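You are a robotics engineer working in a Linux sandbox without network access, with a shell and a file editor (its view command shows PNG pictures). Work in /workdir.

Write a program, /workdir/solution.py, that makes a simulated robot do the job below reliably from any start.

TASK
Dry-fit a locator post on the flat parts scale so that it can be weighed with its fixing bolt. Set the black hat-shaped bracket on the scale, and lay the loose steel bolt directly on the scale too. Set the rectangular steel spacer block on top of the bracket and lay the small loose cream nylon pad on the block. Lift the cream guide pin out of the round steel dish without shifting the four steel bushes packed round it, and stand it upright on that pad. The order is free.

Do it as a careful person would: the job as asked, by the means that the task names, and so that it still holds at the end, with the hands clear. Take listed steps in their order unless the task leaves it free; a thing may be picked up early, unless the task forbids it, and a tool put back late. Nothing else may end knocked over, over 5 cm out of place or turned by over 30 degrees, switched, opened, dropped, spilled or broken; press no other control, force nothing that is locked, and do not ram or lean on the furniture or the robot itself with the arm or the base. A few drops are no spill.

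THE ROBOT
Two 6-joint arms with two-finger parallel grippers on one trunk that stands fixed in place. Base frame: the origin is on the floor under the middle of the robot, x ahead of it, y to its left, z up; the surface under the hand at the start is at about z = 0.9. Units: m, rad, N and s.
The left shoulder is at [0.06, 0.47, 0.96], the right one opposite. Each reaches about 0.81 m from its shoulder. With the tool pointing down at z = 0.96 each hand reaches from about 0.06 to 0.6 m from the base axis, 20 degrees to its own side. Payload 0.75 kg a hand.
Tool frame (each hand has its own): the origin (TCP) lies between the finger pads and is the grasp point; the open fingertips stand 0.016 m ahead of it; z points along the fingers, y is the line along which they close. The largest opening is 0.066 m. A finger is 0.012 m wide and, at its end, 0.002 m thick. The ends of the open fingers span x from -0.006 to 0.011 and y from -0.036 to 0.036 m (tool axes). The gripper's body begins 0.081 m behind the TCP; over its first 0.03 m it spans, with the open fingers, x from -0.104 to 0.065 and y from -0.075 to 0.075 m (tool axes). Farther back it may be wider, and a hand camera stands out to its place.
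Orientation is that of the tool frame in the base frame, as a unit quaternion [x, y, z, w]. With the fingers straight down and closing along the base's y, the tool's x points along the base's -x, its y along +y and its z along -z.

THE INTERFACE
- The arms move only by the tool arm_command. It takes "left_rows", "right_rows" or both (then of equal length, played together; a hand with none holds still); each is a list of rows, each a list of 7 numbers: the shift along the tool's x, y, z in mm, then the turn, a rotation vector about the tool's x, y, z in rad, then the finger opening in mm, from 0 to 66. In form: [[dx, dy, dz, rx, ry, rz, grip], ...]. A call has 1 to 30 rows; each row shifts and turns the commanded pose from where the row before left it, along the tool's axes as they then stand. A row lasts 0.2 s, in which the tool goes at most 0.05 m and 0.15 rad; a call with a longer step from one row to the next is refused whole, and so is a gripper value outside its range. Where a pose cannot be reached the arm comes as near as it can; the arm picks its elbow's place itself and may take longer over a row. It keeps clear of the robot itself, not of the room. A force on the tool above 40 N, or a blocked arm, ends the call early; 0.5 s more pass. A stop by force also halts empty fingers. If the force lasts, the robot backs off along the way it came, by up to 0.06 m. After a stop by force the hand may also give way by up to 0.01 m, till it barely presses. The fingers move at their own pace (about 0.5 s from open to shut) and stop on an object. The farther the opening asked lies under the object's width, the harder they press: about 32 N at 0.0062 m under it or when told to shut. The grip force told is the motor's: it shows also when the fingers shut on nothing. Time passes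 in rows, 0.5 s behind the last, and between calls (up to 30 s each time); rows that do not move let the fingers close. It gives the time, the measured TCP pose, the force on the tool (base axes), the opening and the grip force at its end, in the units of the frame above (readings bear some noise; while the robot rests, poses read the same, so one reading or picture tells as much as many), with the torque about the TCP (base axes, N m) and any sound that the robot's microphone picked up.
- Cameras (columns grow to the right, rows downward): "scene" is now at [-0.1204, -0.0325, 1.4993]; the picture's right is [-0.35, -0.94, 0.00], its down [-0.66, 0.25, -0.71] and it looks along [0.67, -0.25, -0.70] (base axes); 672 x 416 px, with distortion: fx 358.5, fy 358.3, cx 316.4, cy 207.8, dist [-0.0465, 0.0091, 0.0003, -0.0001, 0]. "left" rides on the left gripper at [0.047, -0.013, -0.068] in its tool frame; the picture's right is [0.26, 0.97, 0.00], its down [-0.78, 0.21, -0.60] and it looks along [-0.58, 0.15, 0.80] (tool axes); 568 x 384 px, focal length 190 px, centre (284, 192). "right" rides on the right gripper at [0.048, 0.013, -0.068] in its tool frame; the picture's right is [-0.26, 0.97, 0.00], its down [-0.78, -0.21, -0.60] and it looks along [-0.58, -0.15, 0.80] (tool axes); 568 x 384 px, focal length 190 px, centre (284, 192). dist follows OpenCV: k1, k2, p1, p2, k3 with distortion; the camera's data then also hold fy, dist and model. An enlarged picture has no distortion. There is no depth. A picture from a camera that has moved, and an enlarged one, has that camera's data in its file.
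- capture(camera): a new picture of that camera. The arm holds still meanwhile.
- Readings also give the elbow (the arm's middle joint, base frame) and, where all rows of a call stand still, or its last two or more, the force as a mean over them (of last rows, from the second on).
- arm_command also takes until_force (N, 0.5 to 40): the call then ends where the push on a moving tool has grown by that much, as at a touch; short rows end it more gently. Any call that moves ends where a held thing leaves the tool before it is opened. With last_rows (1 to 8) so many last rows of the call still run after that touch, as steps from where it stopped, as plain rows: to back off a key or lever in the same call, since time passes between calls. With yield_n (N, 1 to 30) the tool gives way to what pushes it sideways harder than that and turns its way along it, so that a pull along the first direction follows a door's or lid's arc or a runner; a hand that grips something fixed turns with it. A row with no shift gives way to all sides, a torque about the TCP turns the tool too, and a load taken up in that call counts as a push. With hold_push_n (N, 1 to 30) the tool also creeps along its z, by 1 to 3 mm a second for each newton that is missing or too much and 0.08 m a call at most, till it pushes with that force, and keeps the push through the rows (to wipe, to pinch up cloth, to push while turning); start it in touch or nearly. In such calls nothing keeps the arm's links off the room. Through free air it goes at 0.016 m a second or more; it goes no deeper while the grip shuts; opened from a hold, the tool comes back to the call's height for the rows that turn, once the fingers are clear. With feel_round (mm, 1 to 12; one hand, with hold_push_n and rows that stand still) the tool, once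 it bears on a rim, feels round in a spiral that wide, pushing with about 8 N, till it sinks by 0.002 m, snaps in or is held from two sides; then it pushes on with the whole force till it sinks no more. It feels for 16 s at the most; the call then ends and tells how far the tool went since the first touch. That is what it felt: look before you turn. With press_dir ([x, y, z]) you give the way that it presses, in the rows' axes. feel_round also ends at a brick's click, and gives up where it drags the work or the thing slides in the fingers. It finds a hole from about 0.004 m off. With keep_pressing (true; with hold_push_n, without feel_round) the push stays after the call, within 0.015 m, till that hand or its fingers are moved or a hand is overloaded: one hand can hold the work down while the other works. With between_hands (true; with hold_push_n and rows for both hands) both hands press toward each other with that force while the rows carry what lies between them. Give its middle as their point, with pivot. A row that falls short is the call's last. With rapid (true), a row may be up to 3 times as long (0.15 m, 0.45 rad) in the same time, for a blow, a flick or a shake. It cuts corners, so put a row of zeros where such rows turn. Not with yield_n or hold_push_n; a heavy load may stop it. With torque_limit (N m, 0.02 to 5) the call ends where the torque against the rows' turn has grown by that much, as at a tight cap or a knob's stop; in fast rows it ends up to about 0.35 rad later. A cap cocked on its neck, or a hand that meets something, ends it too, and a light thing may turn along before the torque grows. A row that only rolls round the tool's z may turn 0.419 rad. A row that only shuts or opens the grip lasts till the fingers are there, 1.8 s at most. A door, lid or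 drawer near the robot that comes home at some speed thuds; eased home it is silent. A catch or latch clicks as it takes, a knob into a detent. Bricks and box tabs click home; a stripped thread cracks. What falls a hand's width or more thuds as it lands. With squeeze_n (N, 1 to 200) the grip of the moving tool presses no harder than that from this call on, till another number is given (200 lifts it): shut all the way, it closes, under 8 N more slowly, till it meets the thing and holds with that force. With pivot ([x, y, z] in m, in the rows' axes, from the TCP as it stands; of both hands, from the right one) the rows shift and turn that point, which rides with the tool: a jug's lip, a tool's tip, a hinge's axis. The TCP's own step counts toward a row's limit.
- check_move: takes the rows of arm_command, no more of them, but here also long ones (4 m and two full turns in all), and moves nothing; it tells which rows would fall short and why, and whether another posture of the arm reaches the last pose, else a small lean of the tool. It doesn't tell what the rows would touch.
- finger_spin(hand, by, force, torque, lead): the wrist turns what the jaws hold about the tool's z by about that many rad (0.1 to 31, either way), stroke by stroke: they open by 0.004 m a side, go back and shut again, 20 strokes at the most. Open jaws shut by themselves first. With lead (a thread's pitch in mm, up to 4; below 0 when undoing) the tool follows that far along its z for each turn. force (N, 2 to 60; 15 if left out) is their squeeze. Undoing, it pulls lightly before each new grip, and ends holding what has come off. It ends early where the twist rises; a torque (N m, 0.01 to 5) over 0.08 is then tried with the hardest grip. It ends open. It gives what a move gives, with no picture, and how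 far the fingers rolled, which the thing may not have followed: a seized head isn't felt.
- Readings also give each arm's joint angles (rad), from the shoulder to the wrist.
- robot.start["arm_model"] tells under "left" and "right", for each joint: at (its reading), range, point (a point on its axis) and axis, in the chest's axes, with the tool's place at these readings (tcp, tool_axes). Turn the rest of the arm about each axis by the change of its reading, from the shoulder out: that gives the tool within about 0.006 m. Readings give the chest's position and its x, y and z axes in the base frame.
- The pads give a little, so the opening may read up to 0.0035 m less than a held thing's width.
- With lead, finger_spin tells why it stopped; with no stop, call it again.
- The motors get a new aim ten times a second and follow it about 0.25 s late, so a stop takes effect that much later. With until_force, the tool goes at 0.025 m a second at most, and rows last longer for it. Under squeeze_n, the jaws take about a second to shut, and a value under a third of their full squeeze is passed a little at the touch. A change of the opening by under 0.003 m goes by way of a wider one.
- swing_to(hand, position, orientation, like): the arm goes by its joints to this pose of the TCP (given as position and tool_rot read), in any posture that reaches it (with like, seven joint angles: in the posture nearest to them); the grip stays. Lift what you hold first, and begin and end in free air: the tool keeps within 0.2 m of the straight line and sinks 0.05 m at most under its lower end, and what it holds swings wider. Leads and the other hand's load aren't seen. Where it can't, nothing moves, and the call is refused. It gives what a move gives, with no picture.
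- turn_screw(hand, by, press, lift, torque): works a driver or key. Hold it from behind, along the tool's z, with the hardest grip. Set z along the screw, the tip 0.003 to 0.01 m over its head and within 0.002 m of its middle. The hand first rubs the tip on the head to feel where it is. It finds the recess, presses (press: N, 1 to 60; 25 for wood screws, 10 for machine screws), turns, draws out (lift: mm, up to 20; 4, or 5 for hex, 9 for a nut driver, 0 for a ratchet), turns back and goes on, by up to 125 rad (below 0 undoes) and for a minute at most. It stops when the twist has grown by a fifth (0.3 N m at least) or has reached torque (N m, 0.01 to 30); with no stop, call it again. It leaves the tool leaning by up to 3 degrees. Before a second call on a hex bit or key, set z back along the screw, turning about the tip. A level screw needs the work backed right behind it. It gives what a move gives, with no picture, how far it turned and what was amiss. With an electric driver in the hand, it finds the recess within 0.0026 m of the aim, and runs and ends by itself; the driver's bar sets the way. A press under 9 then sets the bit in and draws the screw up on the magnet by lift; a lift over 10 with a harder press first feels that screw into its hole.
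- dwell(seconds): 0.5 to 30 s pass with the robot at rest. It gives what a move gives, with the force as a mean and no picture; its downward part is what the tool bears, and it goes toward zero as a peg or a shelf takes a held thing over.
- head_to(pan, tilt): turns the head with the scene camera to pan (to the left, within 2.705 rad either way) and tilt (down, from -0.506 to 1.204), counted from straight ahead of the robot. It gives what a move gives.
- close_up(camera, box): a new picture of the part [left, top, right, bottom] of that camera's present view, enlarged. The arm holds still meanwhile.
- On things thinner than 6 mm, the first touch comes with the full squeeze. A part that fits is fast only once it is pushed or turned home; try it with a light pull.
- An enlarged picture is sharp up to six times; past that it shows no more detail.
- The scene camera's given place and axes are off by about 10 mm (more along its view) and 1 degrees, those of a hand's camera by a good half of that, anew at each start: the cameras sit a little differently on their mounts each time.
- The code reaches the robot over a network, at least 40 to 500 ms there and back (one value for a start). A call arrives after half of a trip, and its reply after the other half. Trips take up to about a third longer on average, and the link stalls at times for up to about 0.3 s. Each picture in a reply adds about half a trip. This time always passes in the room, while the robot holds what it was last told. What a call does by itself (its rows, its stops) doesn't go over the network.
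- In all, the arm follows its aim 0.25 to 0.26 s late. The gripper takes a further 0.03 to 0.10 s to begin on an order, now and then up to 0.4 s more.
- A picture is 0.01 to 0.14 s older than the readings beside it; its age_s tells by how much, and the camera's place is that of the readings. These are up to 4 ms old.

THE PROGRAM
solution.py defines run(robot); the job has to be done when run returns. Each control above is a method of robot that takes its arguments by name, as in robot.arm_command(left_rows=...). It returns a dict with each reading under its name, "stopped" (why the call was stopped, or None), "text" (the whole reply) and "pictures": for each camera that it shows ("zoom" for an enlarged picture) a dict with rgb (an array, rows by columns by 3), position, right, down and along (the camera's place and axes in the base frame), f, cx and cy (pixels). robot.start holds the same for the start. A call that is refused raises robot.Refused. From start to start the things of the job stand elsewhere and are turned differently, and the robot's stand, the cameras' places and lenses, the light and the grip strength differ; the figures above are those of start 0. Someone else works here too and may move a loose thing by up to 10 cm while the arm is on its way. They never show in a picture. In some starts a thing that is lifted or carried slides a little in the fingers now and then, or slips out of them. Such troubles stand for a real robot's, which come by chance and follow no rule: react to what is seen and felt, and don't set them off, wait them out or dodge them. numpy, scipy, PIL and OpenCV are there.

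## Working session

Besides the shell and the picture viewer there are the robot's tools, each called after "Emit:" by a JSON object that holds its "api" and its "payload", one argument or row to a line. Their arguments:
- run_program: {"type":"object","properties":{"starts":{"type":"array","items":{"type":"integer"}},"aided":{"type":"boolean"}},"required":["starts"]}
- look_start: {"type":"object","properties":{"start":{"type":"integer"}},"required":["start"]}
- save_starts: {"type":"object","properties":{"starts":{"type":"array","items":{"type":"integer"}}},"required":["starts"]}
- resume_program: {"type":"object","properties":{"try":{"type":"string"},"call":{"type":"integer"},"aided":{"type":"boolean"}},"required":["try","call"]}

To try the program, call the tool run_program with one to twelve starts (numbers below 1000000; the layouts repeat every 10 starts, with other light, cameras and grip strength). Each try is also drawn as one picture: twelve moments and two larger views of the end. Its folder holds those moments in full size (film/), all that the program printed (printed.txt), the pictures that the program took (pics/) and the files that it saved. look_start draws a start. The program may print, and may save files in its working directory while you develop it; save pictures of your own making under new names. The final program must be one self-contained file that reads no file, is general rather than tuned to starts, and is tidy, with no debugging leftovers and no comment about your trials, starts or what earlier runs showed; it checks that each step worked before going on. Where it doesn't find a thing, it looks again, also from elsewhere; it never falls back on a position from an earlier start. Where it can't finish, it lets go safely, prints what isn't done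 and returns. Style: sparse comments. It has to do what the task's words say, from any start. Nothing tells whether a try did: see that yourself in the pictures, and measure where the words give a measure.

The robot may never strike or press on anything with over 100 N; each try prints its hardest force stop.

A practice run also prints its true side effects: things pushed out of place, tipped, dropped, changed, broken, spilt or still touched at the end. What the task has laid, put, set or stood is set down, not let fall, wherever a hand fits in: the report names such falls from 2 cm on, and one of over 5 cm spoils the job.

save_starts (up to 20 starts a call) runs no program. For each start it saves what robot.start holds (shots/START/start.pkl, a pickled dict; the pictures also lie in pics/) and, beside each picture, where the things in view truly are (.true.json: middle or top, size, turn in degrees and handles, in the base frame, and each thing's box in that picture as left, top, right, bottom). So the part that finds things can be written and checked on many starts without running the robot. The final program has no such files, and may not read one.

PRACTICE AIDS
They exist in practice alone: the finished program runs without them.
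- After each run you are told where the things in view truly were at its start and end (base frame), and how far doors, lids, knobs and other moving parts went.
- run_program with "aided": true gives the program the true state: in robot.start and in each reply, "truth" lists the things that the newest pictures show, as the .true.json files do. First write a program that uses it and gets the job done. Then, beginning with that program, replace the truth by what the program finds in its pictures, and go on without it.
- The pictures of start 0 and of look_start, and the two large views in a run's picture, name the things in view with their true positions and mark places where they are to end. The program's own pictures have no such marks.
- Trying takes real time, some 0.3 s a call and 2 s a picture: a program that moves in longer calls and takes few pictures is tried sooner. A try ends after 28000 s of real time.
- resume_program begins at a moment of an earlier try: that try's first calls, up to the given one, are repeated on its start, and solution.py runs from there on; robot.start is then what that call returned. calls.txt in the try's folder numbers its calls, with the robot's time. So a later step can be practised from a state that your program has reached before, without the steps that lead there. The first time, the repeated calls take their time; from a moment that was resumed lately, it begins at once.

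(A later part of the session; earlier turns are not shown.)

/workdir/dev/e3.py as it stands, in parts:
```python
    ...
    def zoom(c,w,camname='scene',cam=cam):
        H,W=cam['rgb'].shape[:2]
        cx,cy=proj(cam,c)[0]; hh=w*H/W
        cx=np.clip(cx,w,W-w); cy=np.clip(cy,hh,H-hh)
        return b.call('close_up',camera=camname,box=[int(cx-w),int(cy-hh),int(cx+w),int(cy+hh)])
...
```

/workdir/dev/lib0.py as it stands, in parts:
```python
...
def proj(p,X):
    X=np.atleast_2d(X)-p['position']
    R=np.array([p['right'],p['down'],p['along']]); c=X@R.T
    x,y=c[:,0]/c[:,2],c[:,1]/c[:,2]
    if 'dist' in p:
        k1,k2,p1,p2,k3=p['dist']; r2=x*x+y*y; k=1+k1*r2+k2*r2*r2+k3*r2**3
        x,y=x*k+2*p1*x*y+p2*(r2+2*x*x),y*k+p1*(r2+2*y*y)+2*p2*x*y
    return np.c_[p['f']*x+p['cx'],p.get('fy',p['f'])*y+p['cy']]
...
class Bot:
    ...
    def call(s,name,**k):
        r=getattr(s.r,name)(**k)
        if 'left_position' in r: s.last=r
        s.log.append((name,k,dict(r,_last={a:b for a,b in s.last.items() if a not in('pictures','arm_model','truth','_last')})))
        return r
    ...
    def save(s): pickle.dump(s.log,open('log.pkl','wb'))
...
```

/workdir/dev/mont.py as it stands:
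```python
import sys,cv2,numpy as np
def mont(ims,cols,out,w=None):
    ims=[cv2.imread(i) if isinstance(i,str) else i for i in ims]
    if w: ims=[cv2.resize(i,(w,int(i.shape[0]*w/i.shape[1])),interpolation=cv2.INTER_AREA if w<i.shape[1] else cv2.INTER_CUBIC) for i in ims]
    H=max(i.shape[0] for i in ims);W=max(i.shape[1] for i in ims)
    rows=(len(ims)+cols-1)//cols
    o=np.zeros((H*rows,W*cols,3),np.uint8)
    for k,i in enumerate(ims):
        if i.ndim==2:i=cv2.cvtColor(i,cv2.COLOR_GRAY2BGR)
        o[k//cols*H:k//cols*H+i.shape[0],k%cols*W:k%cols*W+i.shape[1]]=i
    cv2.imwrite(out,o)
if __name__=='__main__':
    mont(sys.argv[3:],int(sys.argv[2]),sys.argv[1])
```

```bash
cd /workdir; cat runs/006_start8/printed.txt
```

```text
[ 478.4 -158.5 1950.2    0.  1350.1  178.4]
4 [ -0.4 -18.5  -9.2   5.    5.9  -3.4] [10.8, 4.9, 3.3]
8 [  1.6 -17.5  -4.2  10.    5.9  -3.4] [12.6, 5.1, 1.1]
12 [ 6.6 -4.5  6.8 12.   5.9  1.6] [11.8, 5.7, 0.7]
16 [10.6  0.5 12.8 17.   9.9  6.6] [10.2, 3.9, -0.8]
20 [13.6  5.5 18.8 24.  10.9 13.6] [11.6, 6.7, 0.1]
24 [18.6  9.5 21.8 24.  14.9 18.6] [12.1, 4.5, -0.1]
28 [22.6 12.5 25.8 31.  17.9 18.6] [11.2, 5.7, -0.4]
32 [29.6 17.5 28.8 31.  21.9 27.6] [11.8, 5.5, 1.1]
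36 [32.6 17.5 30.8 35.  31.9 29.6] [9.8, 4.7, -0.3]
40 [34.6 26.5 35.8 40.  31.9 29.6] [12.0, 5.9, 0.8]
40 [34.6 26.5 37.8 40.  31.9 29.6] [11.8, 6.0, 0.1]
36 [32.6 26.5 37.8 40.  31.9 29.6] [3.6, 3.0, -0.8]
32 [32.6 26.5 37.8 37.  31.9 27.6] [0.1, 0.9, -1.8]
28 [25.6 26.5 32.8 37.  31.9 23.6] [-6.3, -2.7, -3.5]
24 [22.6 26.5 30.8 33.  24.9 20.6] [-7.1, -3.1, -2.8]
20 [20.6 26.5 25.8 24.  23.9 18.6] [-9.3, -4.9, -3.2]
16 [11.6 24.5 21.8 24.  21.9  9.6] [-10.6, -5.4, -2.9]
12 [11.6 21.5 18.8 16.  16.9  9.6] [-7.8, -6.7, -1.7]
8 [ 6.6 17.5 14.8 16.  14.9  6.6] [-9.1, -3.9, -1.7]
4 [ 4.6 16.5 12.8 14.   5.9 -2.4] [-6.9, -2.5, -1.4]
0 [ 3.6  7.5  4.8  9.   5.9 -2.4] [-10.4, -4.0, -3.3]
-4 [-2.4  2.5  0.8  3.  -3.1 -3.4] [-3.9, -0.7, 0.4]
-8 [-9.4  2.5  0.8 -0.  -8.1 -9.4] [-9.4, -4.9, -3.3]
-12 [-14.4  -3.5  -4.2  -2.   -8.1 -14.4] [-10.0, -3.7, -2.9]
-16 [-15.4  -6.5  -7.2  -9.  -13.1 -21.4] [-8.1, -3.5, -1.2]
-20 [-22.4 -10.5 -13.2  -9.  -13.1 -28.4] [-10.5, -4.1, -2.7]
-20 [-24.4 -11.5 -14.2  -9.  -13.1 -28.4] [-10.2, -4.0, -2.3]
0 [ -7.4 -10.5  -2.2  -0.   -4.1  -7.4] [10.0, 3.2, 1.6]
10 [ 3.6 -3.5  9.8 12.   2.9  1.6] [11.7, 6.1, 0.1]
20 [10.6  7.5 19.8 23.  10.9  6.6] [12.7, 5.8, 0.8]
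40 [32.6 21.5 33.8 40.  35.9 32.6] [11.3, 6.2, -0.5]
0 [ 4.6 10.5  6.8  9.   7.9  3.6] [-10.3, -5.0, -3.2]
-20 [-21.4  -8.5 -13.2  -9.  -15.1 -26.4] [-10.2, -5.3, -3.4]
[ 699.1  504.6 1098.6    0.4 1138.6   -1. ]
4 [ 0.9  0.6 -7.6  8.6 13.4  1. ] [-11.8, -9.0, -3.9]
8 [ 5.9  0.6 -5.6  9.6 13.4  6. ] [5.7, 4.6, 3.8]
12 [10.9  0.6 -0.6  9.6 16.4 11. ] [2.6, 1.4, 1.0]
16 [12.9  0.6  1.4 15.6 20.4 11. ] [8.1, 6.0, 2.6]
20 [16.9  0.6  4.4 18.6 23.4 15. ] [8.8, 7.5, 2.6]
24 [19.9  0.6  6.4 22.6 32.4 18. ] [4.0, 2.4, -1.3]
28 [24.9  0.6 16.4 27.6 34.4 22. ] [14.0, 12.5, 3.3]
32 [30.9  0.6 20.4 29.6 34.4 27. ] [14.9, 12.9, 2.0]
36 [35.9  1.6 23.4 29.6 37.4 34. ] [16.8, 14.0, 1.2]
40 [38.9  1.6 25.4 37.6 43.4 38. ] [16.5, 13.5, 1.6]
40 [38.9  1.6 27.4 37.6 44.4 38. ] [16.1, 14.4, 1.5]
36 [37.9  3.6 27.4 39.6 44.4 38. ] [10.7, 10.9, 0.7]
32 [35.9  3.6 27.4 34.6 43.4 34. ] [1.6, 2.4, -5.6]
28 [30.9  3.6 23.4 32.6 43.4 32. ] [-5.5, -3.0, -6.1]
24 [26.9  3.6 20.4 27.6 41.4 27. ] [-5.4, -3.9, -4.3]
20 [23.9  3.6 18.4 23.6 34.4 25. ] [-5.9, -4.1, -3.3]
16 [21.9  3.6 15.4 15.6 29.4 22. ] [-3.2, -2.2, -1.3]
12 [12.9  3.6 11.4 15.6 22.4 13. ] [-6.1, -5.3, -2.5]
8 [10.9  3.6 11.4 11.6 16.4 11. ] [-9.2, -7.0, -2.5]
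4 [5.9 3.6 8.4 9.6 9.4 6. ] [-8.8, -7.0, -0.6]
0 [ 0.9  0.6 -2.6  4.6  9.4  3. ] [-16.2, -11.6, -5.6]
-4 [-1.1 -1.4 -4.6 -0.4  8.4  1. ] [-14.6, -11.9, -3.7]
-8 [-6.1 -6.4 -9.6 -3.4  6.4 -2. ] [-14.8, -12.8, -2.6]
-12 [-10.1 -10.4 -14.6 -10.4  -4.6 -13. ] [-2.5, -2.2, 3.2]
-16 [-13.1 -13.4 -14.6 -12.4  -5.6 -13. ] [-13.1, -10.3, -2.5]
-20 [-17.1 -20.4 -23.6 -17.4  -7.6 -16. ] [-16.2, -11.5, -4.2]
-20 [-17.1 -20.4 -25.6 -17.4  -7.6 -16. ] [-15.0, -11.3, -3.5]
0 [  0.9 -20.4 -16.6  -9.4   4.4   3. ] [10.0, 8.3, 2.6]
10 [  7.9 -20.4   1.4   9.6  16.4  10. ] [5.9, 3.7, -2.2]
20 [ 17.9 -19.4   8.4  20.6  20.4  18. ] [18.5, 15.0, 1.5]
40 [38.9  3.6 32.4 36.6 41.4 36. ] [9.7, 8.9, -1.9]
0 [ 0.9  1.6  1.4  6.6 13.4 -2. ] [-14.0, -11.8, -2.9]
-20 [-17.1 -15.4 -16.6 -16.4  -7.6 -20. ] [-15.3, -12.1, -3.2]
```

```bash
cd /workdir; mkdir -p src; cat > src/a_geometry.py <<'EOF'
"""Dry-fit a locator post on the parts scale, and lay its bolt beside it.

Edge models of the things are fitted to the pictures. One Kalman filter holds the things' poses and
the errors of the head camera and of both arms; the hands are steered by its estimate.
"""
import itertools

import cv2
import numpy as np
from scipy.spatial import ConvexHull
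from scipy.spatial.transform import Rotation

BENCH = 0.9
UP = np.array([0.0, 0.0, 1.0])


class Trouble(Exception):
    """A step did not work."""


# ---------------------------------------------------------------- geometry

def norm(v):
    return np.linalg.norm(v, axis=-1)


def unit(v):
    return v / (norm(v)[..., None] + 1e-12)


def rot(x=0.0, y=0.0, z=0.0):
    return cv2.Rodrigues(np.array([x, y, z], float))[0]


def rotvec(R):
    return Rotation.from_matrix(R).as_rotvec()


def pose(p=(0, 0, 0), R=None):
    T = np.eye(4)
    T[:3, 3] = p
    if R is not None:
        T[:3, :3] = R
    return T


def inv(T):
    return pose(-T[:3, :3].T @ T[:3, 3], T[:3, :3].T)


def apply(T, points):
    return np.asarray(points, float) @ T[:3, :3].T + T[:3, 3]


def twist(v):
    return pose(v[:3], rot(*v[3:]))


def nudged(T, v):
    """T shifted, and turned about its own origin, in its parent's axes."""
    return pose(T[:3, 3] + v[:3], rot(*v[3:]) @ T[:3, :3])


def shifted(T, d):
    return pose(T[:3, 3] + d, T[:3, :3])


def heading(v):
    return np.arctan2(v[1], v[0])


def tool_axes(yaw, pitch):
    """Fingers down, then leant by pitch so that they point towards yaw."""
    return rot(z=yaw) @ rot(y=np.pi - pitch)


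def ring(radius, n, centre=(0, 0)):
    a = np.arange(n) * 2 * np.pi / n
    return np.c_[centre[0] + radius * np.cos(a), centre[1] + radius * np.sin(a)]


def rectangle(length, width, radius=0.0, centre=(0, 0)):
    corners = []
    for k, signs in enumerate(((1, 1), (-1, 1), (-1, -1), (1, -1))):
        middle = np.array(signs) * (length / 2 - radius, width / 2 - radius) + centre
        for a in np.linspace(k, k + 1, 6 if radius else 1) * np.pi / 2:
            corners.append(middle + radius * np.array([np.cos(a), np.sin(a)]))
    return np.array(corners)


def level(outline, z):
    return np.c_[outline, np.full(len(outline), z)]


def lattice(xs, ys, zs, step=1.0):
    """Points that fill a box; its corners alone if no step is given."""
    axes = [np.linspace(a, b, int(np.ceil(abs(b - a) / step)) + 1) for a, b in (xs, ys, zs)]
    return np.array(list(itertools.product(*axes)))


# ---------------------------------------------------------------- shapes

class Shape:
    """Points along a body's edges, the convex solids that hide what is behind it, and its bounds."""

    def __init__(self, size=(0, 0, 0), rounding=0.0, step=0.002):
        self.half = np.array(size, float) / 2
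        self.rounding = rounding
        self.step = step
        self.points, self.tangents, self.faces = np.zeros((0, 3)), np.zeros((0, 3)), np.zeros((0, 2, 3))
        self.smooth = np.zeros(0, bool)
        self.solids = []

    def edge(self, a, b, face1, face2, smooth=False):
        n = max(1, round(norm(b - a) / self.step))
        self.points = np.r_[self.points, a + np.outer((np.arange(n) + 0.5) / n, b - a)]
        self.tangents = np.r_[self.tangents, [unit(b - a)] * n]
        self.faces = np.r_[self.faces, [[face1, face2]] * n]
        self.smooth = np.r_[self.smooth, [smooth] * n]

    def solid(self, *corners):
        corners = np.vstack(corners)
        middle = corners.mean(0)
        planes = np.unique(ConvexHull(corners).equations.round(7), axis=0)
        self.solids.append((planes, middle, norm(corners - middle).max()))

    def prism(self, outline, z0, z1, axes=np.eye(3), ends=(0, 1), sides=True, solid=True):
        rims = [level(outline, z) @ axes.T for z in (z0, z1)]
        walls = unit(np.cross(np.roll(rims[0], -1, 0) - rims[0], axes[:, 2]))
        for i in range(len(outline)):
            for end in ends:
                self.edge(rims[end][i - 1], rims[end][i], walls[i - 1], axes[:, 2] * (2 * end - 1))
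            if sides:
                self.edge(rims[0][i], rims[1][i], walls[i - 1], walls[i], walls[i - 1] @ walls[i] > 0.8)
        if solid:
            self.solid(*rims)

    def marking(self, outline, z):
        corners = level(outline, z)
        for i in range(len(corners)):
            self.edge(corners[i - 1], corners[i], UP, UP)

    def seen_from(self, eye):
        a, b = np.einsum("ij,ikj->ki", unit(eye - self.points), self.faces)
        k = np.flatnonzero(np.where(self.smooth, a * b <= 0, np.maximum(a, b) > 0.05))
        return k[~self.hides(eye, self.points[k], -0.0006)]

    def hides(self, eye, points, margin):
        hidden = np.zeros(len(points), bool)
        rays, lengths = unit(eye - points), norm(eye - points)
        for planes, middle, radius in self.solids:
            along = np.clip(((middle - points) * rays).sum(1), 0, lengths)
            k = np.flatnonzero(norm(points + along[:, None] * rays - middle) < radius + 2 * abs(margin))
            if len(k):
                rate = rays[k] @ planes[:, :3].T + 1e-12
                cut = (margin - points[k] @ planes[:, :3].T - planes[:, 3]) / rate
                enters = np.where(rate < 0, cut, 0).max(1).clip(0)
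                leaves = np.minimum(np.where(rate > 0, cut, 9).min(1), lengths[k])
                hidden[k[enters < leaves]] = True
        return hidden

    def distance(self, points):
        """Signed distance from the bounds: a box with rounded upright edges."""
        q = abs(points) - self.half + (self.rounding, self.rounding, 0)
        side = norm(q[:, :2].clip(0)) + q[:, :2].max(1).clip(None, 0) - self.rounding
        return np.hypot(side.clip(0), q[:, 2].clip(0)) + np.maximum(side, q[:, 2]).clip(None, 0)

    def depth(self, R):
        """How far the body reaches below its middle when it is turned by R."""
        flat = self.half - (self.rounding, self.rounding, 0)
        return abs(R[2]) @ flat + self.rounding * norm(R[2, :2])


def box_shape(size, bevel):
    shape = Shape(size)
    shape.prism(rectangle(size[0] - bevel, size[1] - bevel), 0.0007 - size[2] / 2, size[2] / 2 - 0.0007)
    return shape


def bracket_shape():
    shape = Shape((0.09, 0.044, 0.022))
    side = np.array([(0.0196, 0.0087), (0.0243, -0.011), (0.0452, -0.011),
                     (0.0452, -0.009), (0.0263, -0.009), (0.0216, 0.0107)])
    profile = np.r_[side, side[::-1] * (-1, 1)]
    axes = rot(x=np.pi / 2)
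    shape.prism(profile, -0.022, 0.022, axes, solid=False)
    for piece in ((1, 2, 3, 4), (0, 1, 4, 5), (0, 5, 6, 11), (6, 7, 10, 11), (7, 8, 9, 10)):
        shape.solid(*(level(profile[list(piece)], z) @ axes.T for z in (-0.022, 0.022)))
    for x in (-0.036, 0.036):
        shape.marking(ring(0.0064, 6, (x, 0)), -0.0047)
        shape.marking(ring(0.0027, 6, (x, 0)), -0.0047)
    return shape


def bolt_shape():
    """A hex bolt as it lies: the head towards -x, the tip sunk to the ground."""
    shape = Shape((0.057, 0.0194, 0.017))
    axes = rot(y=np.pi / 2 + 0.066) @ rot(z=np.pi / 2)
    shape.prism(ring(0.0097, 6, (0, -0.0013)), -0.028, -0.022, axes)
    shape.prism(ring(0.0048, 24, (0, -0.0013)), -0.022, 0.028, axes, ends=(1,))
    return shape


def pin_shape(length=0.11, foot=0.0):
    """A round-nosed pin; with a foot, one of the bench's fixed posts."""
    shape = Shape((0.036, 0.036, length + foot), 0.018)
    top = (length + foot) / 2
    shape.prism(ring(0.018, 32), top - length, top - 0.018, ends=(0,))
    shape.marking(ring(0.011, 24), top)
    shape.marking(ring(0.005, 12), top)
    shape.solid(level(ring(0.018, 16), top - 0.018), level(ring(0.011, 16), top))
    return shape


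def scale_shape():
    shape = Shape((0.22, 0.17, 0.018), 0.019, step=0.003)
    shape.prism(rectangle(0.218, 0.168, 0.019), -0.005, 0.0085, ends=(1,), sides=False)
    shape.marking(rectangle(0.024, 0.06, centre=(0.0872, 0)), 0.0085)
    shape.marking(ring(0.0096, 16, TARE), 0.0105)
    return shape


def dish_shape():
    shape = Shape((0.15, 0.15, 0.044), 0.075, step=0.003)
    shape.marking(ring(0.0747, 96), 0.0192)
    for centre in ring(0.038, 4):
        shape.prism(ring(0.016, 12, centre), -0.008, 0.022, ends=(1,), sides=False)
        shape.marking(ring(0.005, 12, centre), 0.022)
    return shape


def finger_shape(side):
    shape = Shape(step=0.001)
    tip = np.array([(0.0049, 0), (0.0049, 0.0017), (-0.0049, 0.0017), (-0.0049, 0)])
    root = np.array([(0.0211, 0.0053), (0.0172, 0.028), (-0.0172, 0.028), (-0.0263, 0.0059)])
    tip, root = level(tip * (1, side), 0.016), level(root * (1, side), -0.044)
    walls = unit(np.cross(np.roll(root, -1, 0) - root, root - tip))
    walls *= np.sign((walls * (root - root.mean(0))).sum(1))[:, None]
    for i, share in enumerate((0.95, 0.65, 0.95, 0.95)):
        shape.edge(tip[i], tip[i] + (root[i] - tip[i]) * share, walls[i - 1], walls[i], True)
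        shape.edge(tip[i], tip[(i + 1) % 4], walls[i], UP, True)
    return shape


def finger_points(side, sections):
    return np.array([(x, side * y, z) for z, back, front, inner, outer in sections
                     for x in (-back, (front - back) / 2, front) for y in (inner, outer)])


def finger_screen(side):
    shape = Shape()
    shape.solid(finger_points(side, WEDGE))
    shape.solid(finger_points(side, KNUCKLE))
    return shape


def boxes_screen(boxes):
    shape = Shape()
    for box in boxes:
        shape.solid(lattice(*box))
    return shape


TARE = (0.0857, 0.0548)
PAN_MIDDLE, PAN_HALF = np.array([-0.018, 0.0]), np.array([0.07, 0.073])
PIN_SEAT = 0.014

# Finger sections: z, reach to -x and to +x, inner and outer y.
WEDGE = np.linspace((0.016, 0.005, 0.005, 0.0, 0.0017), (-0.044, 0.026, 0.0225, 0.005, 0.0285), 9)
KNUCKLE = np.array([(-0.030, 0.021, 0.018, 0.004, 0.023), (-0.042, 0.026, 0.027, 0.005, 0.032),
                    (-0.052, 0.030, 0.028, 0.005, 0.033), (-0.068, 0.030, 0.024, 0.006, 0.033),
                    (-0.085, 0.030, 0.020, 0.006, 0.033)])
# The rail, the camera, the mount opposite it and the wrist, in the tool's axes.
PALM = [((-0.03, 0.03), (-0.076, 0.076), (-0.112, -0.074)), ((0.036, 0.065), (-0.025, 0.025), (-0.09, -0.072)),
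        ((-0.106, -0.03), (-0.025, 0.025), (-0.158, -0.092)), ((-0.032, 0.032), (-0.04, 0.04), (-0.225, -0.112))]
FOREARM = [((-0.3, 0.02), (-0.035, 0.035), (-0.04, 0.04))]

SIDES = (-1, 1)
FINGER_EDGES = [finger_shape(side) for side in SIDES]
FINGER_SCREENS = [finger_screen(side) for side in SIDES]
FINGER_CLOUDS = [finger_points(side, np.r_[WEDGE, KNUCKLE]) for side in SIDES]
PALM_SCREEN, FOREARM_SCREEN = boxes_screen(PALM), boxes_screen(FOREARM)
PALM_CLOUD = np.vstack([lattice(*box, step=0.03) for box in PALM])
FOREARM_CLOUD = lattice(*FOREARM[0], step=0.04)


EOF
cat > src/b_vision.py <<'EOF'
# ---------------------------------------------------------------- pictures

class View:
    """A picture with its lens, and the edges in it."""

    BINS = 12

    def __init__(self, picture):
        self.rgb = picture["rgb"]
        self.height, self.width = self.rgb.shape[:2]
        u, _, v = np.linalg.svd(np.array([picture["right"], picture["down"], picture["along"]]).T)
        self.told = pose(picture["position"], u @ v)
        self.focal = np.array([picture["f"], picture.get("fy", picture["f"])])
        self.centre = np.array([picture["cx"], picture["cy"]]) - 0.5
        self.dist = picture.get("dist")
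        self.image = cv2.GaussianBlur(self.rgb.astype(np.float32), (0, 0), 0.7) + 20
        self.oriented = None
        self.fields = {}

    def pixels(self, points):
        q = points[..., :2] / np.maximum(points[..., 2:], 1e-3)
        if self.dist is not None:
            r2 = (q * q).sum(-1, keepdims=True).clip(0, 3)
            q = q * (1 + self.dist[0] * r2 + self.dist[1] * r2 * r2)
        return q * self.focal + self.centre

    def shows(self, points):
        u = self.pixels(points)
        return (points[..., 2] > 0.01) & (u > 3).all(-1) & (u < (self.width - 4, self.height - 4)).all(-1)

    def ground(self, camera, u, z):
        """Where the rays through the pixels u meet the level z; far off where they don't."""
        rays = level((np.atleast_2d(u) - self.centre) / self.focal, 1.0) @ camera[:3, :3].T
        return camera[:3, 3] + rays * ((camera[2, 3] - z) / np.maximum(-rays[:, 2:], 1e-3))

    def field(self, slack):
        """For each direction, how much more of an edge lies within slack pixels than round about."""
        if self.oriented is None:
            gx, gy = (cv2.Sobel(np.log(self.image), cv2.CV_32F, *d, scale=0.25) for d in ((1, 0), (0, 1)))
            xx, yy, xy = (gx * gx).mean(2), (gy * gy).mean(2), (gx * gy).mean(2)
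            strength = (np.sqrt(xx + yy) - 0.02).clip(0)
            strength /= strength + 0.06
            angle = 0.5 * np.arctan2(2 * xy, xx - yy)
            self.oriented = [strength * np.cos(angle - b * np.pi / self.BINS) ** 16 for b in range(self.BINS)]
        if slack not in self.fields:
            disk = cv2.getStructuringElement(cv2.MORPH_ELLIPSE, (2 * slack + 1,) * 2)
            maps = [cv2.GaussianBlur(cv2.dilate(m, disk), (0, 0), 0.6 * slack) for m in self.oriented]
            maps = np.array([m - 0.7 * cv2.blur(m, (8 * slack + 17,) * 2) for m in maps])
            maps[:, [0, -1]] = maps[:, :, [0, -1]] = 0
            self.fields[slack] = maps
        return self.fields[slack]

    def response(self, slack, u, normals):
        bins = np.round(np.arctan2(normals[:, 1], normals[:, 0]) * self.BINS / np.pi).astype(int) % self.BINS
        columns = (u[..., 0] + 0.5).clip(0, self.width - 1).astype(int)
        rows = (u[..., 1] + 0.5).clip(0, self.height - 1).astype(int)
        return self.field(slack).take((bins * self.height + rows) * self.width + columns)

    def edges(self, u, normals, reach):
        """The offset to the best edge along each normal, and a weight that is zero where there is none."""
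        steps = np.arange(-np.ceil(reach) - 2, np.ceil(reach) + 3)
        profile = 0
        for aside in (-1.5, 0, 1.5):
            line = (u + aside * normals[:, ::-1] * (1, -1))[:, None] + steps[:, None] * normals[:, None]
            profile += cv2.remap(self.image, line.astype(np.float32), None, cv2.INTER_LINEAR,
                                 borderMode=cv2.BORDER_REPLICATE) / 3
        slope = np.sqrt(((profile[:, 2:] - profile[:, :-2]) ** 2).mean(2))
        a, b, c, steps = slope[:, :-2], slope[:, 1:-1], slope[:, 2:], steps[2:-2]
        contrast = b / profile[:, 2:-2].mean(2)
        contrast[(b < a) | (b <= c) | (contrast < 0.03)] = 0
        best = np.arange(len(u)), (contrast / (contrast + 0.12) * np.exp(-1.4 * (steps / reach) ** 2)).argmax(1)
        a, b, c, contrast = a[best], b[best], c[best], contrast[best]
        fraction = np.clip(0.5 * (a - c) / np.minimum(a - 2 * b + c, -1e-6), -0.5, 0.5)
        return steps[best[1]] + fraction, contrast / (contrast + 0.06)


class Outline:
    """The edge points of one body that a view shows, and how they move with the body's own twist."""

    def __init__(self, view, camera, shape, T, screens=()):
        self.seen = inv(camera) @ T
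        k = shape.seen_from(inv(self.seen)[:3, 3])
        k = k[view.shows(apply(self.seen, shape.points[k]))]
        for screen, S, margin in screens:
            k = k[~screen.hides(apply(inv(S), camera[:3, 3]), apply(inv(S) @ T, shape.points[k]), margin)]
        self.points = shape.points[k]
        at = apply(self.seen, self.points)
        self.pixels = view.pixels(at)
        along = view.pixels(at + 1e-5 * shape.tangents[k] @ self.seen[:3, :3].T) - self.pixels
        self.lengths = np.minimum(norm(along) / 1e-5 * shape.step, 8)
        self.normals = unit(along)[:, ::-1] * (1, -1)
        self.zoom = view.focal[0] / at[:, 2]
        across = self.normals * self.zoom[:, None]
        pull = np.c_[across, -(across * at[:, :2]).sum(1) / at[:, 2]] @ self.seen[:3, :3]
        self.slopes = np.c_[pull, np.cross(self.points, pull)]
        self.length = self.lengths.sum()

    def sample(self, most):
        """Indices spread evenly over the outline's length."""
        marks = np.linspace(0, self.length, int(np.clip(self.length / 6, 6, most)) + 2)[1:-1]
        return np.searchsorted(np.cumsum(self.lengths), marks)


class Fit:
    """Fits bodies to a view's edges. layout(dx) gives the camera, the bodies' poses and what may hide
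    them; root is a square root of the covariance that dx has beforehand."""

    SHORTEST = 25

    def __init__(self, view, shapes, layout, root):
        self.view, self.shapes, self.layout, self.root = view, shapes, layout, root
        self.z = np.zeros(root.shape[1])
        self.information = np.eye(len(self.z))
        self.linearise()
        self.seek()
        for reach in (5, 4, 3, 2, 2):
            self.refine(reach)
        self.shift = root @ self.z
        self.outlines = self.project()
        self.agreement = np.array([self.agrees(outline) for outline in self.outlines])

    def linearise(self):
        def relative(dx):
            camera, poses, _ = self.layout(dx)
            return inv(camera) @ np.array(poses)

        dx = self.root @ self.z
        back = np.linalg.inv(relative(dx))
        change = np.array([back @ relative(dx + step) for step in 1e-6 * np.eye(len(dx))]) / 1e-6
        self.rates = change[:, :, (0, 1, 2, 2, 0, 1), (3, 3, 3, 1, 2, 0)].transpose(1, 2, 0) @ self.root

    def project(self):
        camera, poses, screens = self.layout(self.root @ self.z)
        bodies = [(shape, T, 0.0005) for shape, T in zip(self.shapes, poses)]
        return [Outline(self.view, camera, shape, T, bodies[:i] + bodies[i + 1:] + screens)
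                for i, (shape, T, _) in enumerate(bodies)]

    def usable(self):
        return [(o, rate) for o, rate in zip(self.project(), self.rates) if o.length > self.SHORTEST]

    def seek(self, count=2000, keep=40):
        """A random search along the directions that move the outlines by more than a few pixels."""
        moves = [o.slopes @ rate / np.sqrt(len(o.points)) for o, rate in self.usable()]
        if not moves:
            return
        _, spread, directions = np.linalg.svd(np.vstack(moves), full_matrices=False)
        if spread[0] < 2:
            return
        directions = directions[spread > 0.8][:10]
        random = np.random.default_rng(0)
        trials = 1.3 * random.normal(size=(count, len(directions)))
        trials[0] = 0
        for slack in [s for s in (12, 8, 6, 4) if s < spread[0]] + [3, 2, 2]:
            scores, used = 0.0, 0
            for outline, rate in self.usable():
                k = outline.sample(70)
                moved = (trials @ directions - self.z) @ rate.T
                points = outline.points[k] + moved[:, None, :3] + np.cross(moved[:, None, 3:], outline.points[k])
                u = self.view.pixels(apply(outline.seen, points))
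                scores, used = scores + self.view.response(slack, u, outline.normals[k]).sum(1), used + len(k)
            best = trials[np.argsort(0.004 * (trials ** 2).sum(1) - scores / max(used, 1))[:keep]]
            self.z = best[0] @ directions
            a, b, c = best[random.integers(0, keep, (3, count))]
            trials = a + 0.5 * (b - c) + 0.025 * slack * random.normal(size=a.shape) * random.random((count, 1))
            trials[:keep] = best
        self.linearise()

    def refine(self, reach):
        parts = []
        for outline, rate in self.usable():
            offsets, weights = self.view.edges(outline.pixels, outline.normals, reach + 0.0005 * outline.zoom.mean())
            # Neighbouring points err alike, so a whole outline counts as a few dozen at the most.
            weights *= outline.lengths / max(12, outline.length / 40)
            parts.append((outline.slopes @ rate, offsets, weights, np.hypot(0.6, 0.0004 * outline.zoom)))
        if not parts:
            return
        slopes, offsets, weights, noise = map(np.concatenate, zip(*parts))
        step = np.zeros(len(self.z))
        for share in (1.0, 0.6, 0.4, 0.3):
            width = np.maximum(share * reach, 1.5 * noise)
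            w = weights / (1 + ((offsets - slopes @ step) / width) ** 2) ** 2 * (1.5 / width) ** 2
            self.information = np.eye(len(step)) + slopes.T @ (slopes * w[:, None])
            step = np.linalg.solve(self.information, slopes.T @ (w * offsets) - self.z)
        self.z = self.z + step

    def agrees(self, outline):
        """The share of an outline that lies on edges of its own direction; nan if too little shows."""
        if outline.length <= self.SHORTEST:
            return np.nan
        slack = 1 + 0.0006 * outline.zoom
        aside = outline.normals[:, ::-1] * (2, -2)
        (a, wa), (b, wb) = (self.view.edges(outline.pixels + s * aside, outline.normals, slack.mean() + 1)
                            for s in SIDES)
        found = (abs(a + b) < 2 * slack) & (abs(a - b) < 1.2) & (wa > 0) & (wb > 0)
        return found @ outline.lengths / outline.length

    def covariance(self):
        return self.root @ np.linalg.solve(self.information, self.root.T)


def sweep(view, camera, shape, turns, floor, wanted, cell=48):
    """Slide the shape over the level floor in each of its turns; gives (score, pose), the best first."""
    found = []
    offsets = lattice((0, cell - 2), (0, cell - 2), (0, 0), 2)[:, :2] - cell / 2 + 1
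    busy = cv2.dilate(view.field(2).max(0), np.ones((2 * cell, 2 * cell)))
    height = floor + shape.depth(turns[0])
    for column, row in itertools.product(range(cell // 2, view.width, cell), range(cell // 2, view.height, cell)):
        middle = view.ground(camera, (column, row), height)[0]
        spots = view.ground(camera, offsets + (column, row), height)
        allowed = wanted(spots)
        if busy[row, column] < 0.3 or not allowed.any():
            continue
        best = (-1, None)
        for R in turns:
            outline = Outline(view, camera, shape, pose(middle, R))
            if outline.length > 2 * Fit.SHORTEST:
                k = outline.sample(60)
                scores = view.response(2, outline.pixels[k] + offsets[allowed, None], outline.normals[k]).mean(1)
                if scores.max() > best[0]:
                    best = (scores.max(), pose(spots[allowed][scores.argmax()], R))
        if best[1] is not None:
            found.append(best)
    return sorted(found, key=lambda hit: -hit[0])


EOF
cat > dev/e5.py <<'EOF'
def run(robot):
    b=Bot(robot)
    b.call('swing_to',hand='right',position=[0.2,-0.5,1.2],orientation=[0,1,0,0])
    b.call('swing_to',hand='left',position=[0.24,0.44,1.2],orientation=[0,1,0,0])
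    b.call('head_to',pan=-0.22,tilt=0.76)
    r=b.call('capture',camera='scene'); cam=r['pictures']['scene']
    H,W=cam['rgb'].shape[:2]
    for y in (-0.1,-0.45,0.14):
        w=cam['f']*0.42; hh=w*H/W
        cx,cy=proj(cam,[0.49,y,0.92])[0]
        cx=np.clip(cx,w,W-w); cy=np.clip(cy,hh,H-hh)
        b.call('close_up',camera='scene',box=[int(cx-w),int(cy-hh),int(cx+w),int(cy+hh)])
    b.save()
EOF
cat dev/lib0.py dev/e5.py > solution.py
```

```text
(no output)
```

Emit:
{"api": "run_program", "payload": {
  "starts": [0,1,5,6,13,17,19,14],
  "aided": true
}}

```text
start 0: the program ran to its end; ended at 7 s after 7 calls; force stops 0; side effects: none; picture: runs/007_start0/film.png
truly, at the start (base frame, m): black hat bracket middle [0.371, -0.284, 0.911], turned 108.0 degrees; parts scale pan top [0.44, -0.05, 0.918], turned 90.0 degrees; bolt middle [0.34, -0.407, 0.909], turned 107.0 degrees; low steel spacer block middle [0.484, -0.18, 0.908], turned 117.0 degrees; spare nylon rest pad middle [0.584, -0.251, 0.907], turned -162.0 degrees; nylon guide pin middle [0.468, 0.15, 0.969], turned 90.0 degrees; steel spacer bush middle [0.468, 0.188, 0.929], turned 90.0 degrees; steel spacer bush middle [0.468, 0.112, 0.929], turned 90.0 degrees; steel spacer bush middle [0.43, 0.15, 0.929], turned 90.0 degrees; steel spacer bush middle [0.506, 0.15, 0.929], turned 90.0 degrees; parts scale middle [0.458, -0.05, 0.909], turned 90.0 degrees; steel parts dish middle [0.468, 0.15, 0.921], turned 90.0 degrees; parts scale tare button middle [0.544, 0.005, 0.919], slid to -0.0 (shut 0.0, open 0.002); measuring jug middle [0.44, -0.58, 0.972], turned 120.0 degrees
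truly, at the end (base frame, m): black hat bracket middle [0.371, -0.284, 0.911], turned 108.0 degrees; parts scale pan top [0.44, -0.05, 0.918], turned 90.0 degrees; bolt middle [0.34, -0.407, 0.909], turned 107.0 degrees; low steel spacer block middle [0.484, -0.18, 0.908], turned 117.0 degrees; spare nylon rest pad middle [0.584, -0.251, 0.907], turned -162.0 degrees; nylon guide pin middle [0.468, 0.15, 0.969], turned 90.0 degrees; steel spacer bush middle [0.468, 0.188, 0.929], turned 90.0 degrees; steel spacer bush middle [0.468, 0.112, 0.929], turned 90.0 degrees; steel spacer bush middle [0.43, 0.15, 0.929], turned 90.0 degrees; steel spacer bush middle [0.506, 0.15, 0.929], turned 90.0 degrees; measuring jug middle [0.44, -0.58, 0.972], turned 120.0 degrees; lid middle [0.46, -0.85, 1.16], turned 110.0 degrees
truly, parts that move: parts scale tare button slides from 0 (shut) to 2 (open) mm: -0 at the start, -0 to -0 on the way, -0 at the end

start 1: the program ran to its end; ended at 7 s after 7 calls; force stops 0; side effects: none; picture: runs/007_start1/film.png
truly, at the start (base frame, m): black hat bracket middle [0.47, -0.282, 0.911], turned -33.0 degrees; parts scale pan top [0.487, 0.0, 0.918], turned 90.0 degrees; bolt middle [0.383, -0.127, 0.909], turned 150.0 degrees; low steel spacer block middle [0.366, -0.19, 0.908], turned -129.0 degrees; spare nylon rest pad middle [0.704, -0.167, 0.907], turned 166.0 degrees; nylon guide pin middle [0.515, 0.2, 0.969], turned 90.0 degrees; steel spacer bush middle [0.515, 0.238, 0.929], turned 90.0 degrees; steel spacer bush middle [0.515, 0.162, 0.929], turned 90.0 degrees; steel spacer bush middle [0.477, 0.2, 0.929], turned 90.0 degrees; steel spacer bush middle [0.553, 0.2, 0.929], turned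 90.0 degrees; parts scale middle [0.505, 0.0, 0.909], turned 90.0 degrees; steel parts dish middle [0.515, 0.2, 0.921], turned 90.0 degrees; parts scale tare button middle [0.591, 0.055, 0.919], slid to -0.0 (shut 0.0, open 0.002); measuring jug middle [0.49, -0.53, 0.972], turned 120.0 degrees
truly, at the end (base frame, m): black hat bracket middle [0.47, -0.282, 0.911], turned -33.0 degrees; parts scale pan top [0.487, 0.0, 0.918], turned 90.0 degrees; bolt middle [0.383, -0.127, 0.909], turned 150.0 degrees; low steel spacer block middle [0.366, -0.19, 0.908], turned -129.0 degrees; spare nylon rest pad middle [0.704, -0.167, 0.907], turned 166.0 degrees; nylon guide pin middle [0.515, 0.2, 0.969], turned 90.0 degrees; steel spacer bush middle [0.515, 0.238, 0.929], turned 90.0 degrees; steel spacer bush middle [0.515, 0.162, 0.929], turned 90.0 degrees; steel spacer bush middle [0.477, 0.2, 0.929], turned 90.0 degrees; steel spacer bush middle [0.553, 0.2, 0.929], turned 90.0 degrees; measuring jug middle [0.49, -0.53, 0.972], turned 120.0 degrees; lid middle [0.51, -0.8, 1.16], turned 110.0 degrees
truly, parts that move: parts scale tare button slides from 0 (shut) to 2 (open) mm: -0 at the start, -0 to -0 on the way, -0 at the end

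start 5: the program ran to its end; ended at 4 s after 7 calls; force stops 0; side effects: none; picture: runs/007_start5/film.png
truly, at the start (base frame, m): black hat bracket middle [0.556, -0.382, 0.911], turned 134.0 degrees; parts scale pan top [0.492, -0.099, 0.918], turned 90.0 degrees; bolt middle [0.386, -0.403, 0.909], turned 66.0 degrees; low steel spacer block middle [0.479, -0.289, 0.908], turned 83.0 degrees; spare nylon rest pad middle [0.565, -0.279, 0.907], turned 130.0 degrees; nylon guide pin middle [0.52, 0.101, 0.969], turned 90.0 degrees; steel spacer bush middle [0.52, 0.139, 0.929], turned 90.0 degrees; steel spacer bush middle [0.52, 0.063, 0.929], turned 90.0 degrees; steel spacer bush middle [0.482, 0.101, 0.929], turned 90.0 degrees; steel spacer bush middle [0.558, 0.101, 0.929], turned 90.0 degrees; measuring jug middle [0.44, -0.58, 0.972], turned 120.0 degrees; parts scale middle [0.51, -0.099, 0.909], turned 90.0 degrees
truly, at the end (base frame, m): black hat bracket middle [0.556, -0.382, 0.911], turned 134.0 degrees; parts scale pan top [0.492, -0.099, 0.918], turned 90.0 degrees; bolt middle [0.386, -0.403, 0.909], turned 66.0 degrees; low steel spacer block middle [0.479, -0.289, 0.908], turned 83.0 degrees; spare nylon rest pad middle [0.565, -0.279, 0.907], turned 130.0 degrees; nylon guide pin middle [0.52, 0.101, 0.969], turned 90.0 degrees; steel spacer bush middle [0.52, 0.139, 0.929], turned 90.0 degrees; steel spacer bush middle [0.52, 0.063, 0.929], turned 90.0 degrees; steel spacer bush middle [0.482, 0.101, 0.929], turned 90.0 degrees; steel spacer bush middle [0.558, 0.101, 0.929], turned 90.0 degrees; measuring jug middle [0.44, -0.58, 0.972], turned 120.0 degrees; lid middle [0.46, -0.85, 1.16], turned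 110.0 degrees

start 6: the program ran to its end; ended at 6 s after 7 calls; force stops 0; side effects: none; picture: runs/007_start6/film.png
truly, at the start (base frame, m): black hat bracket middle [0.485, -0.346, 0.911], turned 31.0 degrees; parts scale pan top [0.492, -0.091, 0.918], turned 90.0 degrees; bolt middle [0.396, -0.374, 0.909], turned -103.0 degrees; low steel spacer block middle [0.346, -0.19, 0.908], turned -131.0 degrees; spare nylon rest pad middle [0.71, -0.234, 0.907], turned -178.0 degrees; nylon guide pin middle [0.52, 0.109, 0.969], turned 90.0 degrees; steel spacer bush middle [0.52, 0.147, 0.929], turned 90.0 degrees; steel spacer bush middle [0.52, 0.071, 0.929], turned 90.0 degrees; steel spacer bush middle [0.482, 0.109, 0.929], turned 90.0 degrees; steel spacer bush middle [0.558, 0.109, 0.929], turned 90.0 degrees; measuring jug middle [0.44, -0.58, 0.972], turned 120.0 degrees; parts scale middle [0.51, -0.091, 0.909], turned 90.0 degrees
truly, at the end (base frame, m): black hat bracket middle [0.485, -0.346, 0.911], turned 31.0 degrees; parts scale pan top [0.492, -0.091, 0.918], turned 90.0 degrees; bolt middle [0.396, -0.374, 0.909], turned -103.0 degrees; low steel spacer block middle [0.346, -0.19, 0.908], turned -131.0 degrees; spare nylon rest pad middle [0.71, -0.234, 0.907], turned -178.0 degrees; nylon guide pin middle [0.52, 0.109, 0.969], turned 90.0 degrees; steel spacer bush middle [0.52, 0.147, 0.929], turned 90.0 degrees; steel spacer bush middle [0.52, 0.071, 0.929], turned 90.0 degrees; steel spacer bush middle [0.482, 0.109, 0.929], turned 90.0 degrees; steel spacer bush middle [0.558, 0.109, 0.929], turned 90.0 degrees; measuring jug middle [0.44, -0.58, 0.972], turned 120.0 degrees; lid middle [0.46, -0.85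, 1.16], turned 110.0 degrees

start 13: the program ran to its end; ended at 5 s after 7 calls; force stops 0; side effects: none; picture: runs/007_start13/film.png
truly, at the start (base frame, m): black hat bracket middle [0.551, -0.357, 0.911], turned -1.0 degrees; parts scale pan top [0.492, -0.115, 0.918], turned 90.0 degrees; bolt middle [0.346, -0.339, 0.909], turned -104.0 degrees; low steel spacer block middle [0.49, -0.253, 0.908], turned 166.0 degrees; spare nylon rest pad middle [0.611, -0.266, 0.907], turned 167.0 degrees; nylon guide pin middle [0.52, 0.085, 0.969], turned 90.0 degrees; steel spacer bush middle [0.52, 0.123, 0.929], turned 90.0 degrees; steel spacer bush middle [0.52, 0.047, 0.929], turned 90.0 degrees; steel spacer bush middle [0.482, 0.085, 0.929], turned 90.0 degrees; steel spacer bush middle [0.558, 0.085, 0.929], turned 90.0 degrees; measuring jug middle [0.44, -0.53, 0.972], turned 120.0 degrees; parts scale middle [0.51, -0.115, 0.909], turned 90.0 degrees; steel parts dish middle [0.52, 0.085, 0.921], turned 90.0 degrees
truly, at the end (base frame, m): black hat bracket middle [0.551, -0.357, 0.911], turned -1.0 degrees; parts scale pan top [0.492, -0.115, 0.918], turned 90.0 degrees; bolt middle [0.346, -0.339, 0.909], turned -104.0 degrees; low steel spacer block middle [0.49, -0.253, 0.908], turned 166.0 degrees; spare nylon rest pad middle [0.611, -0.266, 0.907], turned 167.0 degrees; nylon guide pin middle [0.52, 0.085, 0.969], turned 90.0 degrees; steel spacer bush middle [0.52, 0.123, 0.929], turned 90.0 degrees; steel spacer bush middle [0.52, 0.047, 0.929], turned 90.0 degrees; steel spacer bush middle [0.482, 0.085, 0.929], turned 90.0 degrees; steel spacer bush middle [0.558, 0.085, 0.929], turned 90.0 degrees; measuring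 jug middle [0.44, -0.53, 0.972], turned 120.0 degrees; lid middle [0.46, -0.8, 1.16], turned 110.0 degrees; deionised water jug middle [0.46, -0.8, 1.034], turned 110.0 degrees

start 17: the program ran to its end; ended at 5 s after 7 calls; force stops 0; side effects: none; picture: runs/007_start17/film.png
truly, at the start (base frame, m): black hat bracket middle [0.469, -0.323, 0.911], turned 96.0 degrees; parts scale pan top [0.423, -0.05, 0.918], turned 90.0 degrees; bolt middle [0.372, -0.365, 0.909], turned -147.0 degrees; low steel spacer block middle [0.534, -0.209, 0.908], turned 10.0 degrees; spare nylon rest pad middle [0.617, -0.204, 0.907], turned 133.0 degrees; nylon guide pin middle [0.451, 0.15, 0.969], turned 90.0 degrees; steel spacer bush middle [0.451, 0.188, 0.929], turned 90.0 degrees; steel spacer bush middle [0.451, 0.112, 0.929], turned 90.0 degrees; steel spacer bush middle [0.413, 0.15, 0.929], turned 90.0 degrees; steel spacer bush middle [0.489, 0.15, 0.929], turned 90.0 degrees; parts scale middle [0.441, -0.05, 0.909], turned 90.0 degrees; measuring jug middle [0.44, -0.58, 0.972], turned 120.0 degrees; steel parts dish middle [0.451, 0.15, 0.921], turned 90.0 degrees
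truly, at the end (base frame, m): black hat bracket middle [0.469, -0.323, 0.911], turned 96.0 degrees; parts scale pan top [0.423, -0.05, 0.918], turned 90.0 degrees; bolt middle [0.372, -0.365, 0.909], turned -147.0 degrees; low steel spacer block middle [0.534, -0.209, 0.908], turned 10.0 degrees; spare nylon rest pad middle [0.617, -0.204, 0.907], turned 133.0 degrees; nylon guide pin middle [0.451, 0.15, 0.969], turned 90.0 degrees; steel spacer bush middle [0.451, 0.188, 0.929], turned 90.0 degrees; steel spacer bush middle [0.451, 0.112, 0.929], turned 90.0 degrees; steel spacer bush middle [0.413, 0.15, 0.929], turned 90.0 degrees; steel spacer bush middle [0.489, 0.15, 0.929], turned 90.0 degrees; measuring jug middle [0.44, -0.58, 0.972], turned 120.0 degrees; lid middle [0.46, -0.85, 1.16], turned 110.0 degrees

start 19: the program ran to its end; ended at 4 s after 7 calls; force stops 0; side effects: none; picture: runs/007_start19/film.png
truly, at the start (base frame, m): black hat bracket middle [0.534, -0.399, 0.911], turned 88.0 degrees; parts scale pan top [0.437, -0.05, 0.918], turned 90.0 degrees; bolt middle [0.306, -0.385, 0.909], turned -138.0 degrees; low steel spacer block middle [0.338, -0.261, 0.908], turned -89.0 degrees; spare nylon rest pad middle [0.547, -0.24, 0.907], turned -169.0 degrees; nylon guide pin middle [0.465, 0.15, 0.969], turned 90.0 degrees; steel spacer bush middle [0.465, 0.188, 0.929], turned 90.0 degrees; steel spacer bush middle [0.465, 0.112, 0.929], turned 90.0 degrees; steel spacer bush middle [0.427, 0.15, 0.929], turned 90.0 degrees; steel spacer bush middle [0.503, 0.15, 0.929], turned 90.0 degrees; measuring jug middle [0.44, -0.58, 0.972], turned 120.0 degrees; parts scale middle [0.455, -0.05, 0.909], turned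 90.0 degrees; steel parts dish middle [0.465, 0.15, 0.921], turned 90.0 degrees; parts scale tare button middle [0.541, 0.005, 0.919], slid to -0.0 (shut 0.0, open 0.002)
truly, at the end (base frame, m): black hat bracket middle [0.534, -0.399, 0.911], turned 88.0 degrees; parts scale pan top [0.437, -0.05, 0.918], turned 90.0 degrees; bolt middle [0.306, -0.385, 0.909], turned -138.0 degrees; low steel spacer block middle [0.338, -0.261, 0.908], turned -89.0 degrees; spare nylon rest pad middle [0.547, -0.24, 0.907], turned -169.0 degrees; nylon guide pin middle [0.465, 0.15, 0.969], turned 90.0 degrees; steel spacer bush middle [0.465, 0.188, 0.929], turned 90.0 degrees; steel spacer bush middle [0.465, 0.112, 0.929], turned 90.0 degrees; steel spacer bush middle [0.427, 0.15, 0.929], turned 90.0 degrees; steel spacer bush middle [0.503, 0.15, 0.929], turned 90.0 degrees; measuring jug middle [0.44, -0.58, 0.972], turned 120.0 degrees; lid middle [0.46, -0.85, 1.16], turned 110.0 degrees
truly, parts that move: parts scale tare button slides from 0 (shut) to 2 (open) mm: -0 at the start, -0 to -0 on the way, -0 at the end

start 14: the program ran to its end; ended at 6 s after 7 calls; force stops 0; side effects: none; picture: runs/007_start14/film.png
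truly, at the start (base frame, m): black hat bracket middle [0.545, -0.284, 0.911], turned -129.0 degrees; parts scale pan top [0.421, -0.05, 0.918], turned 90.0 degrees; bolt middle [0.315, -0.381, 0.909], turned 112.0 degrees; low steel spacer block middle [0.396, -0.254, 0.908], turned -86.0 degrees; spare nylon rest pad middle [0.546, -0.185, 0.907], turned -179.0 degrees; nylon guide pin middle [0.449, 0.15, 0.969], turned 90.0 degrees; steel spacer bush middle [0.449, 0.188, 0.929], turned 90.0 degrees; steel spacer bush middle [0.449, 0.112, 0.929], turned 90.0 degrees; steel spacer bush middle [0.411, 0.15, 0.929], turned 90.0 degrees; steel spacer bush middle [0.487, 0.15, 0.929], turned 90.0 degrees; parts scale middle [0.439, -0.05, 0.909], turned 90.0 degrees; measuring jug middle [0.44, -0.58, 0.972], turned 120.0 degrees; steel parts dish middle [0.449, 0.15, 0.921], turned 90.0 degrees; parts scale tare button middle [0.525, 0.005, 0.919], slid to -0.0 (shut 0.0, open 0.002)
truly, at the end (base frame, m): black hat bracket middle [0.545, -0.284, 0.911], turned -129.0 degrees; parts scale pan top [0.421, -0.05, 0.918], turned 90.0 degrees; bolt middle [0.315, -0.381, 0.909], turned 112.0 degrees; low steel spacer block middle [0.396, -0.254, 0.908], turned -86.0 degrees; spare nylon rest pad middle [0.546, -0.185, 0.907], turned -179.0 degrees; nylon guide pin middle [0.449, 0.15, 0.969], turned 90.0 degrees; steel spacer bush middle [0.449, 0.188, 0.929], turned 90.0 degrees; steel spacer bush middle [0.449, 0.112, 0.929], turned 90.0 degrees; steel spacer bush middle [0.411, 0.15, 0.929], turned 90.0 degrees; steel spacer bush middle [0.487, 0.15, 0.929], turned 90.0 degrees; measuring jug middle [0.44, -0.58, 0.972], turned 120.0 degrees; lid middle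 [0.46, -0.85, 1.16], turned 110.0 degrees
truly, parts that move: parts scale tare button slides from 0 (shut) to 2 (open) mm: -0 at the start, -0 to -0 on the way, -0 at the end
```

```bash
cd /workdir/runs; python3 ../dev/mont.py ../view/a.png 2 $(for s in 1 6 13; do ls 007_start$s/pics/*zoom.png | head -2; done)
```

```text
(no output)
```

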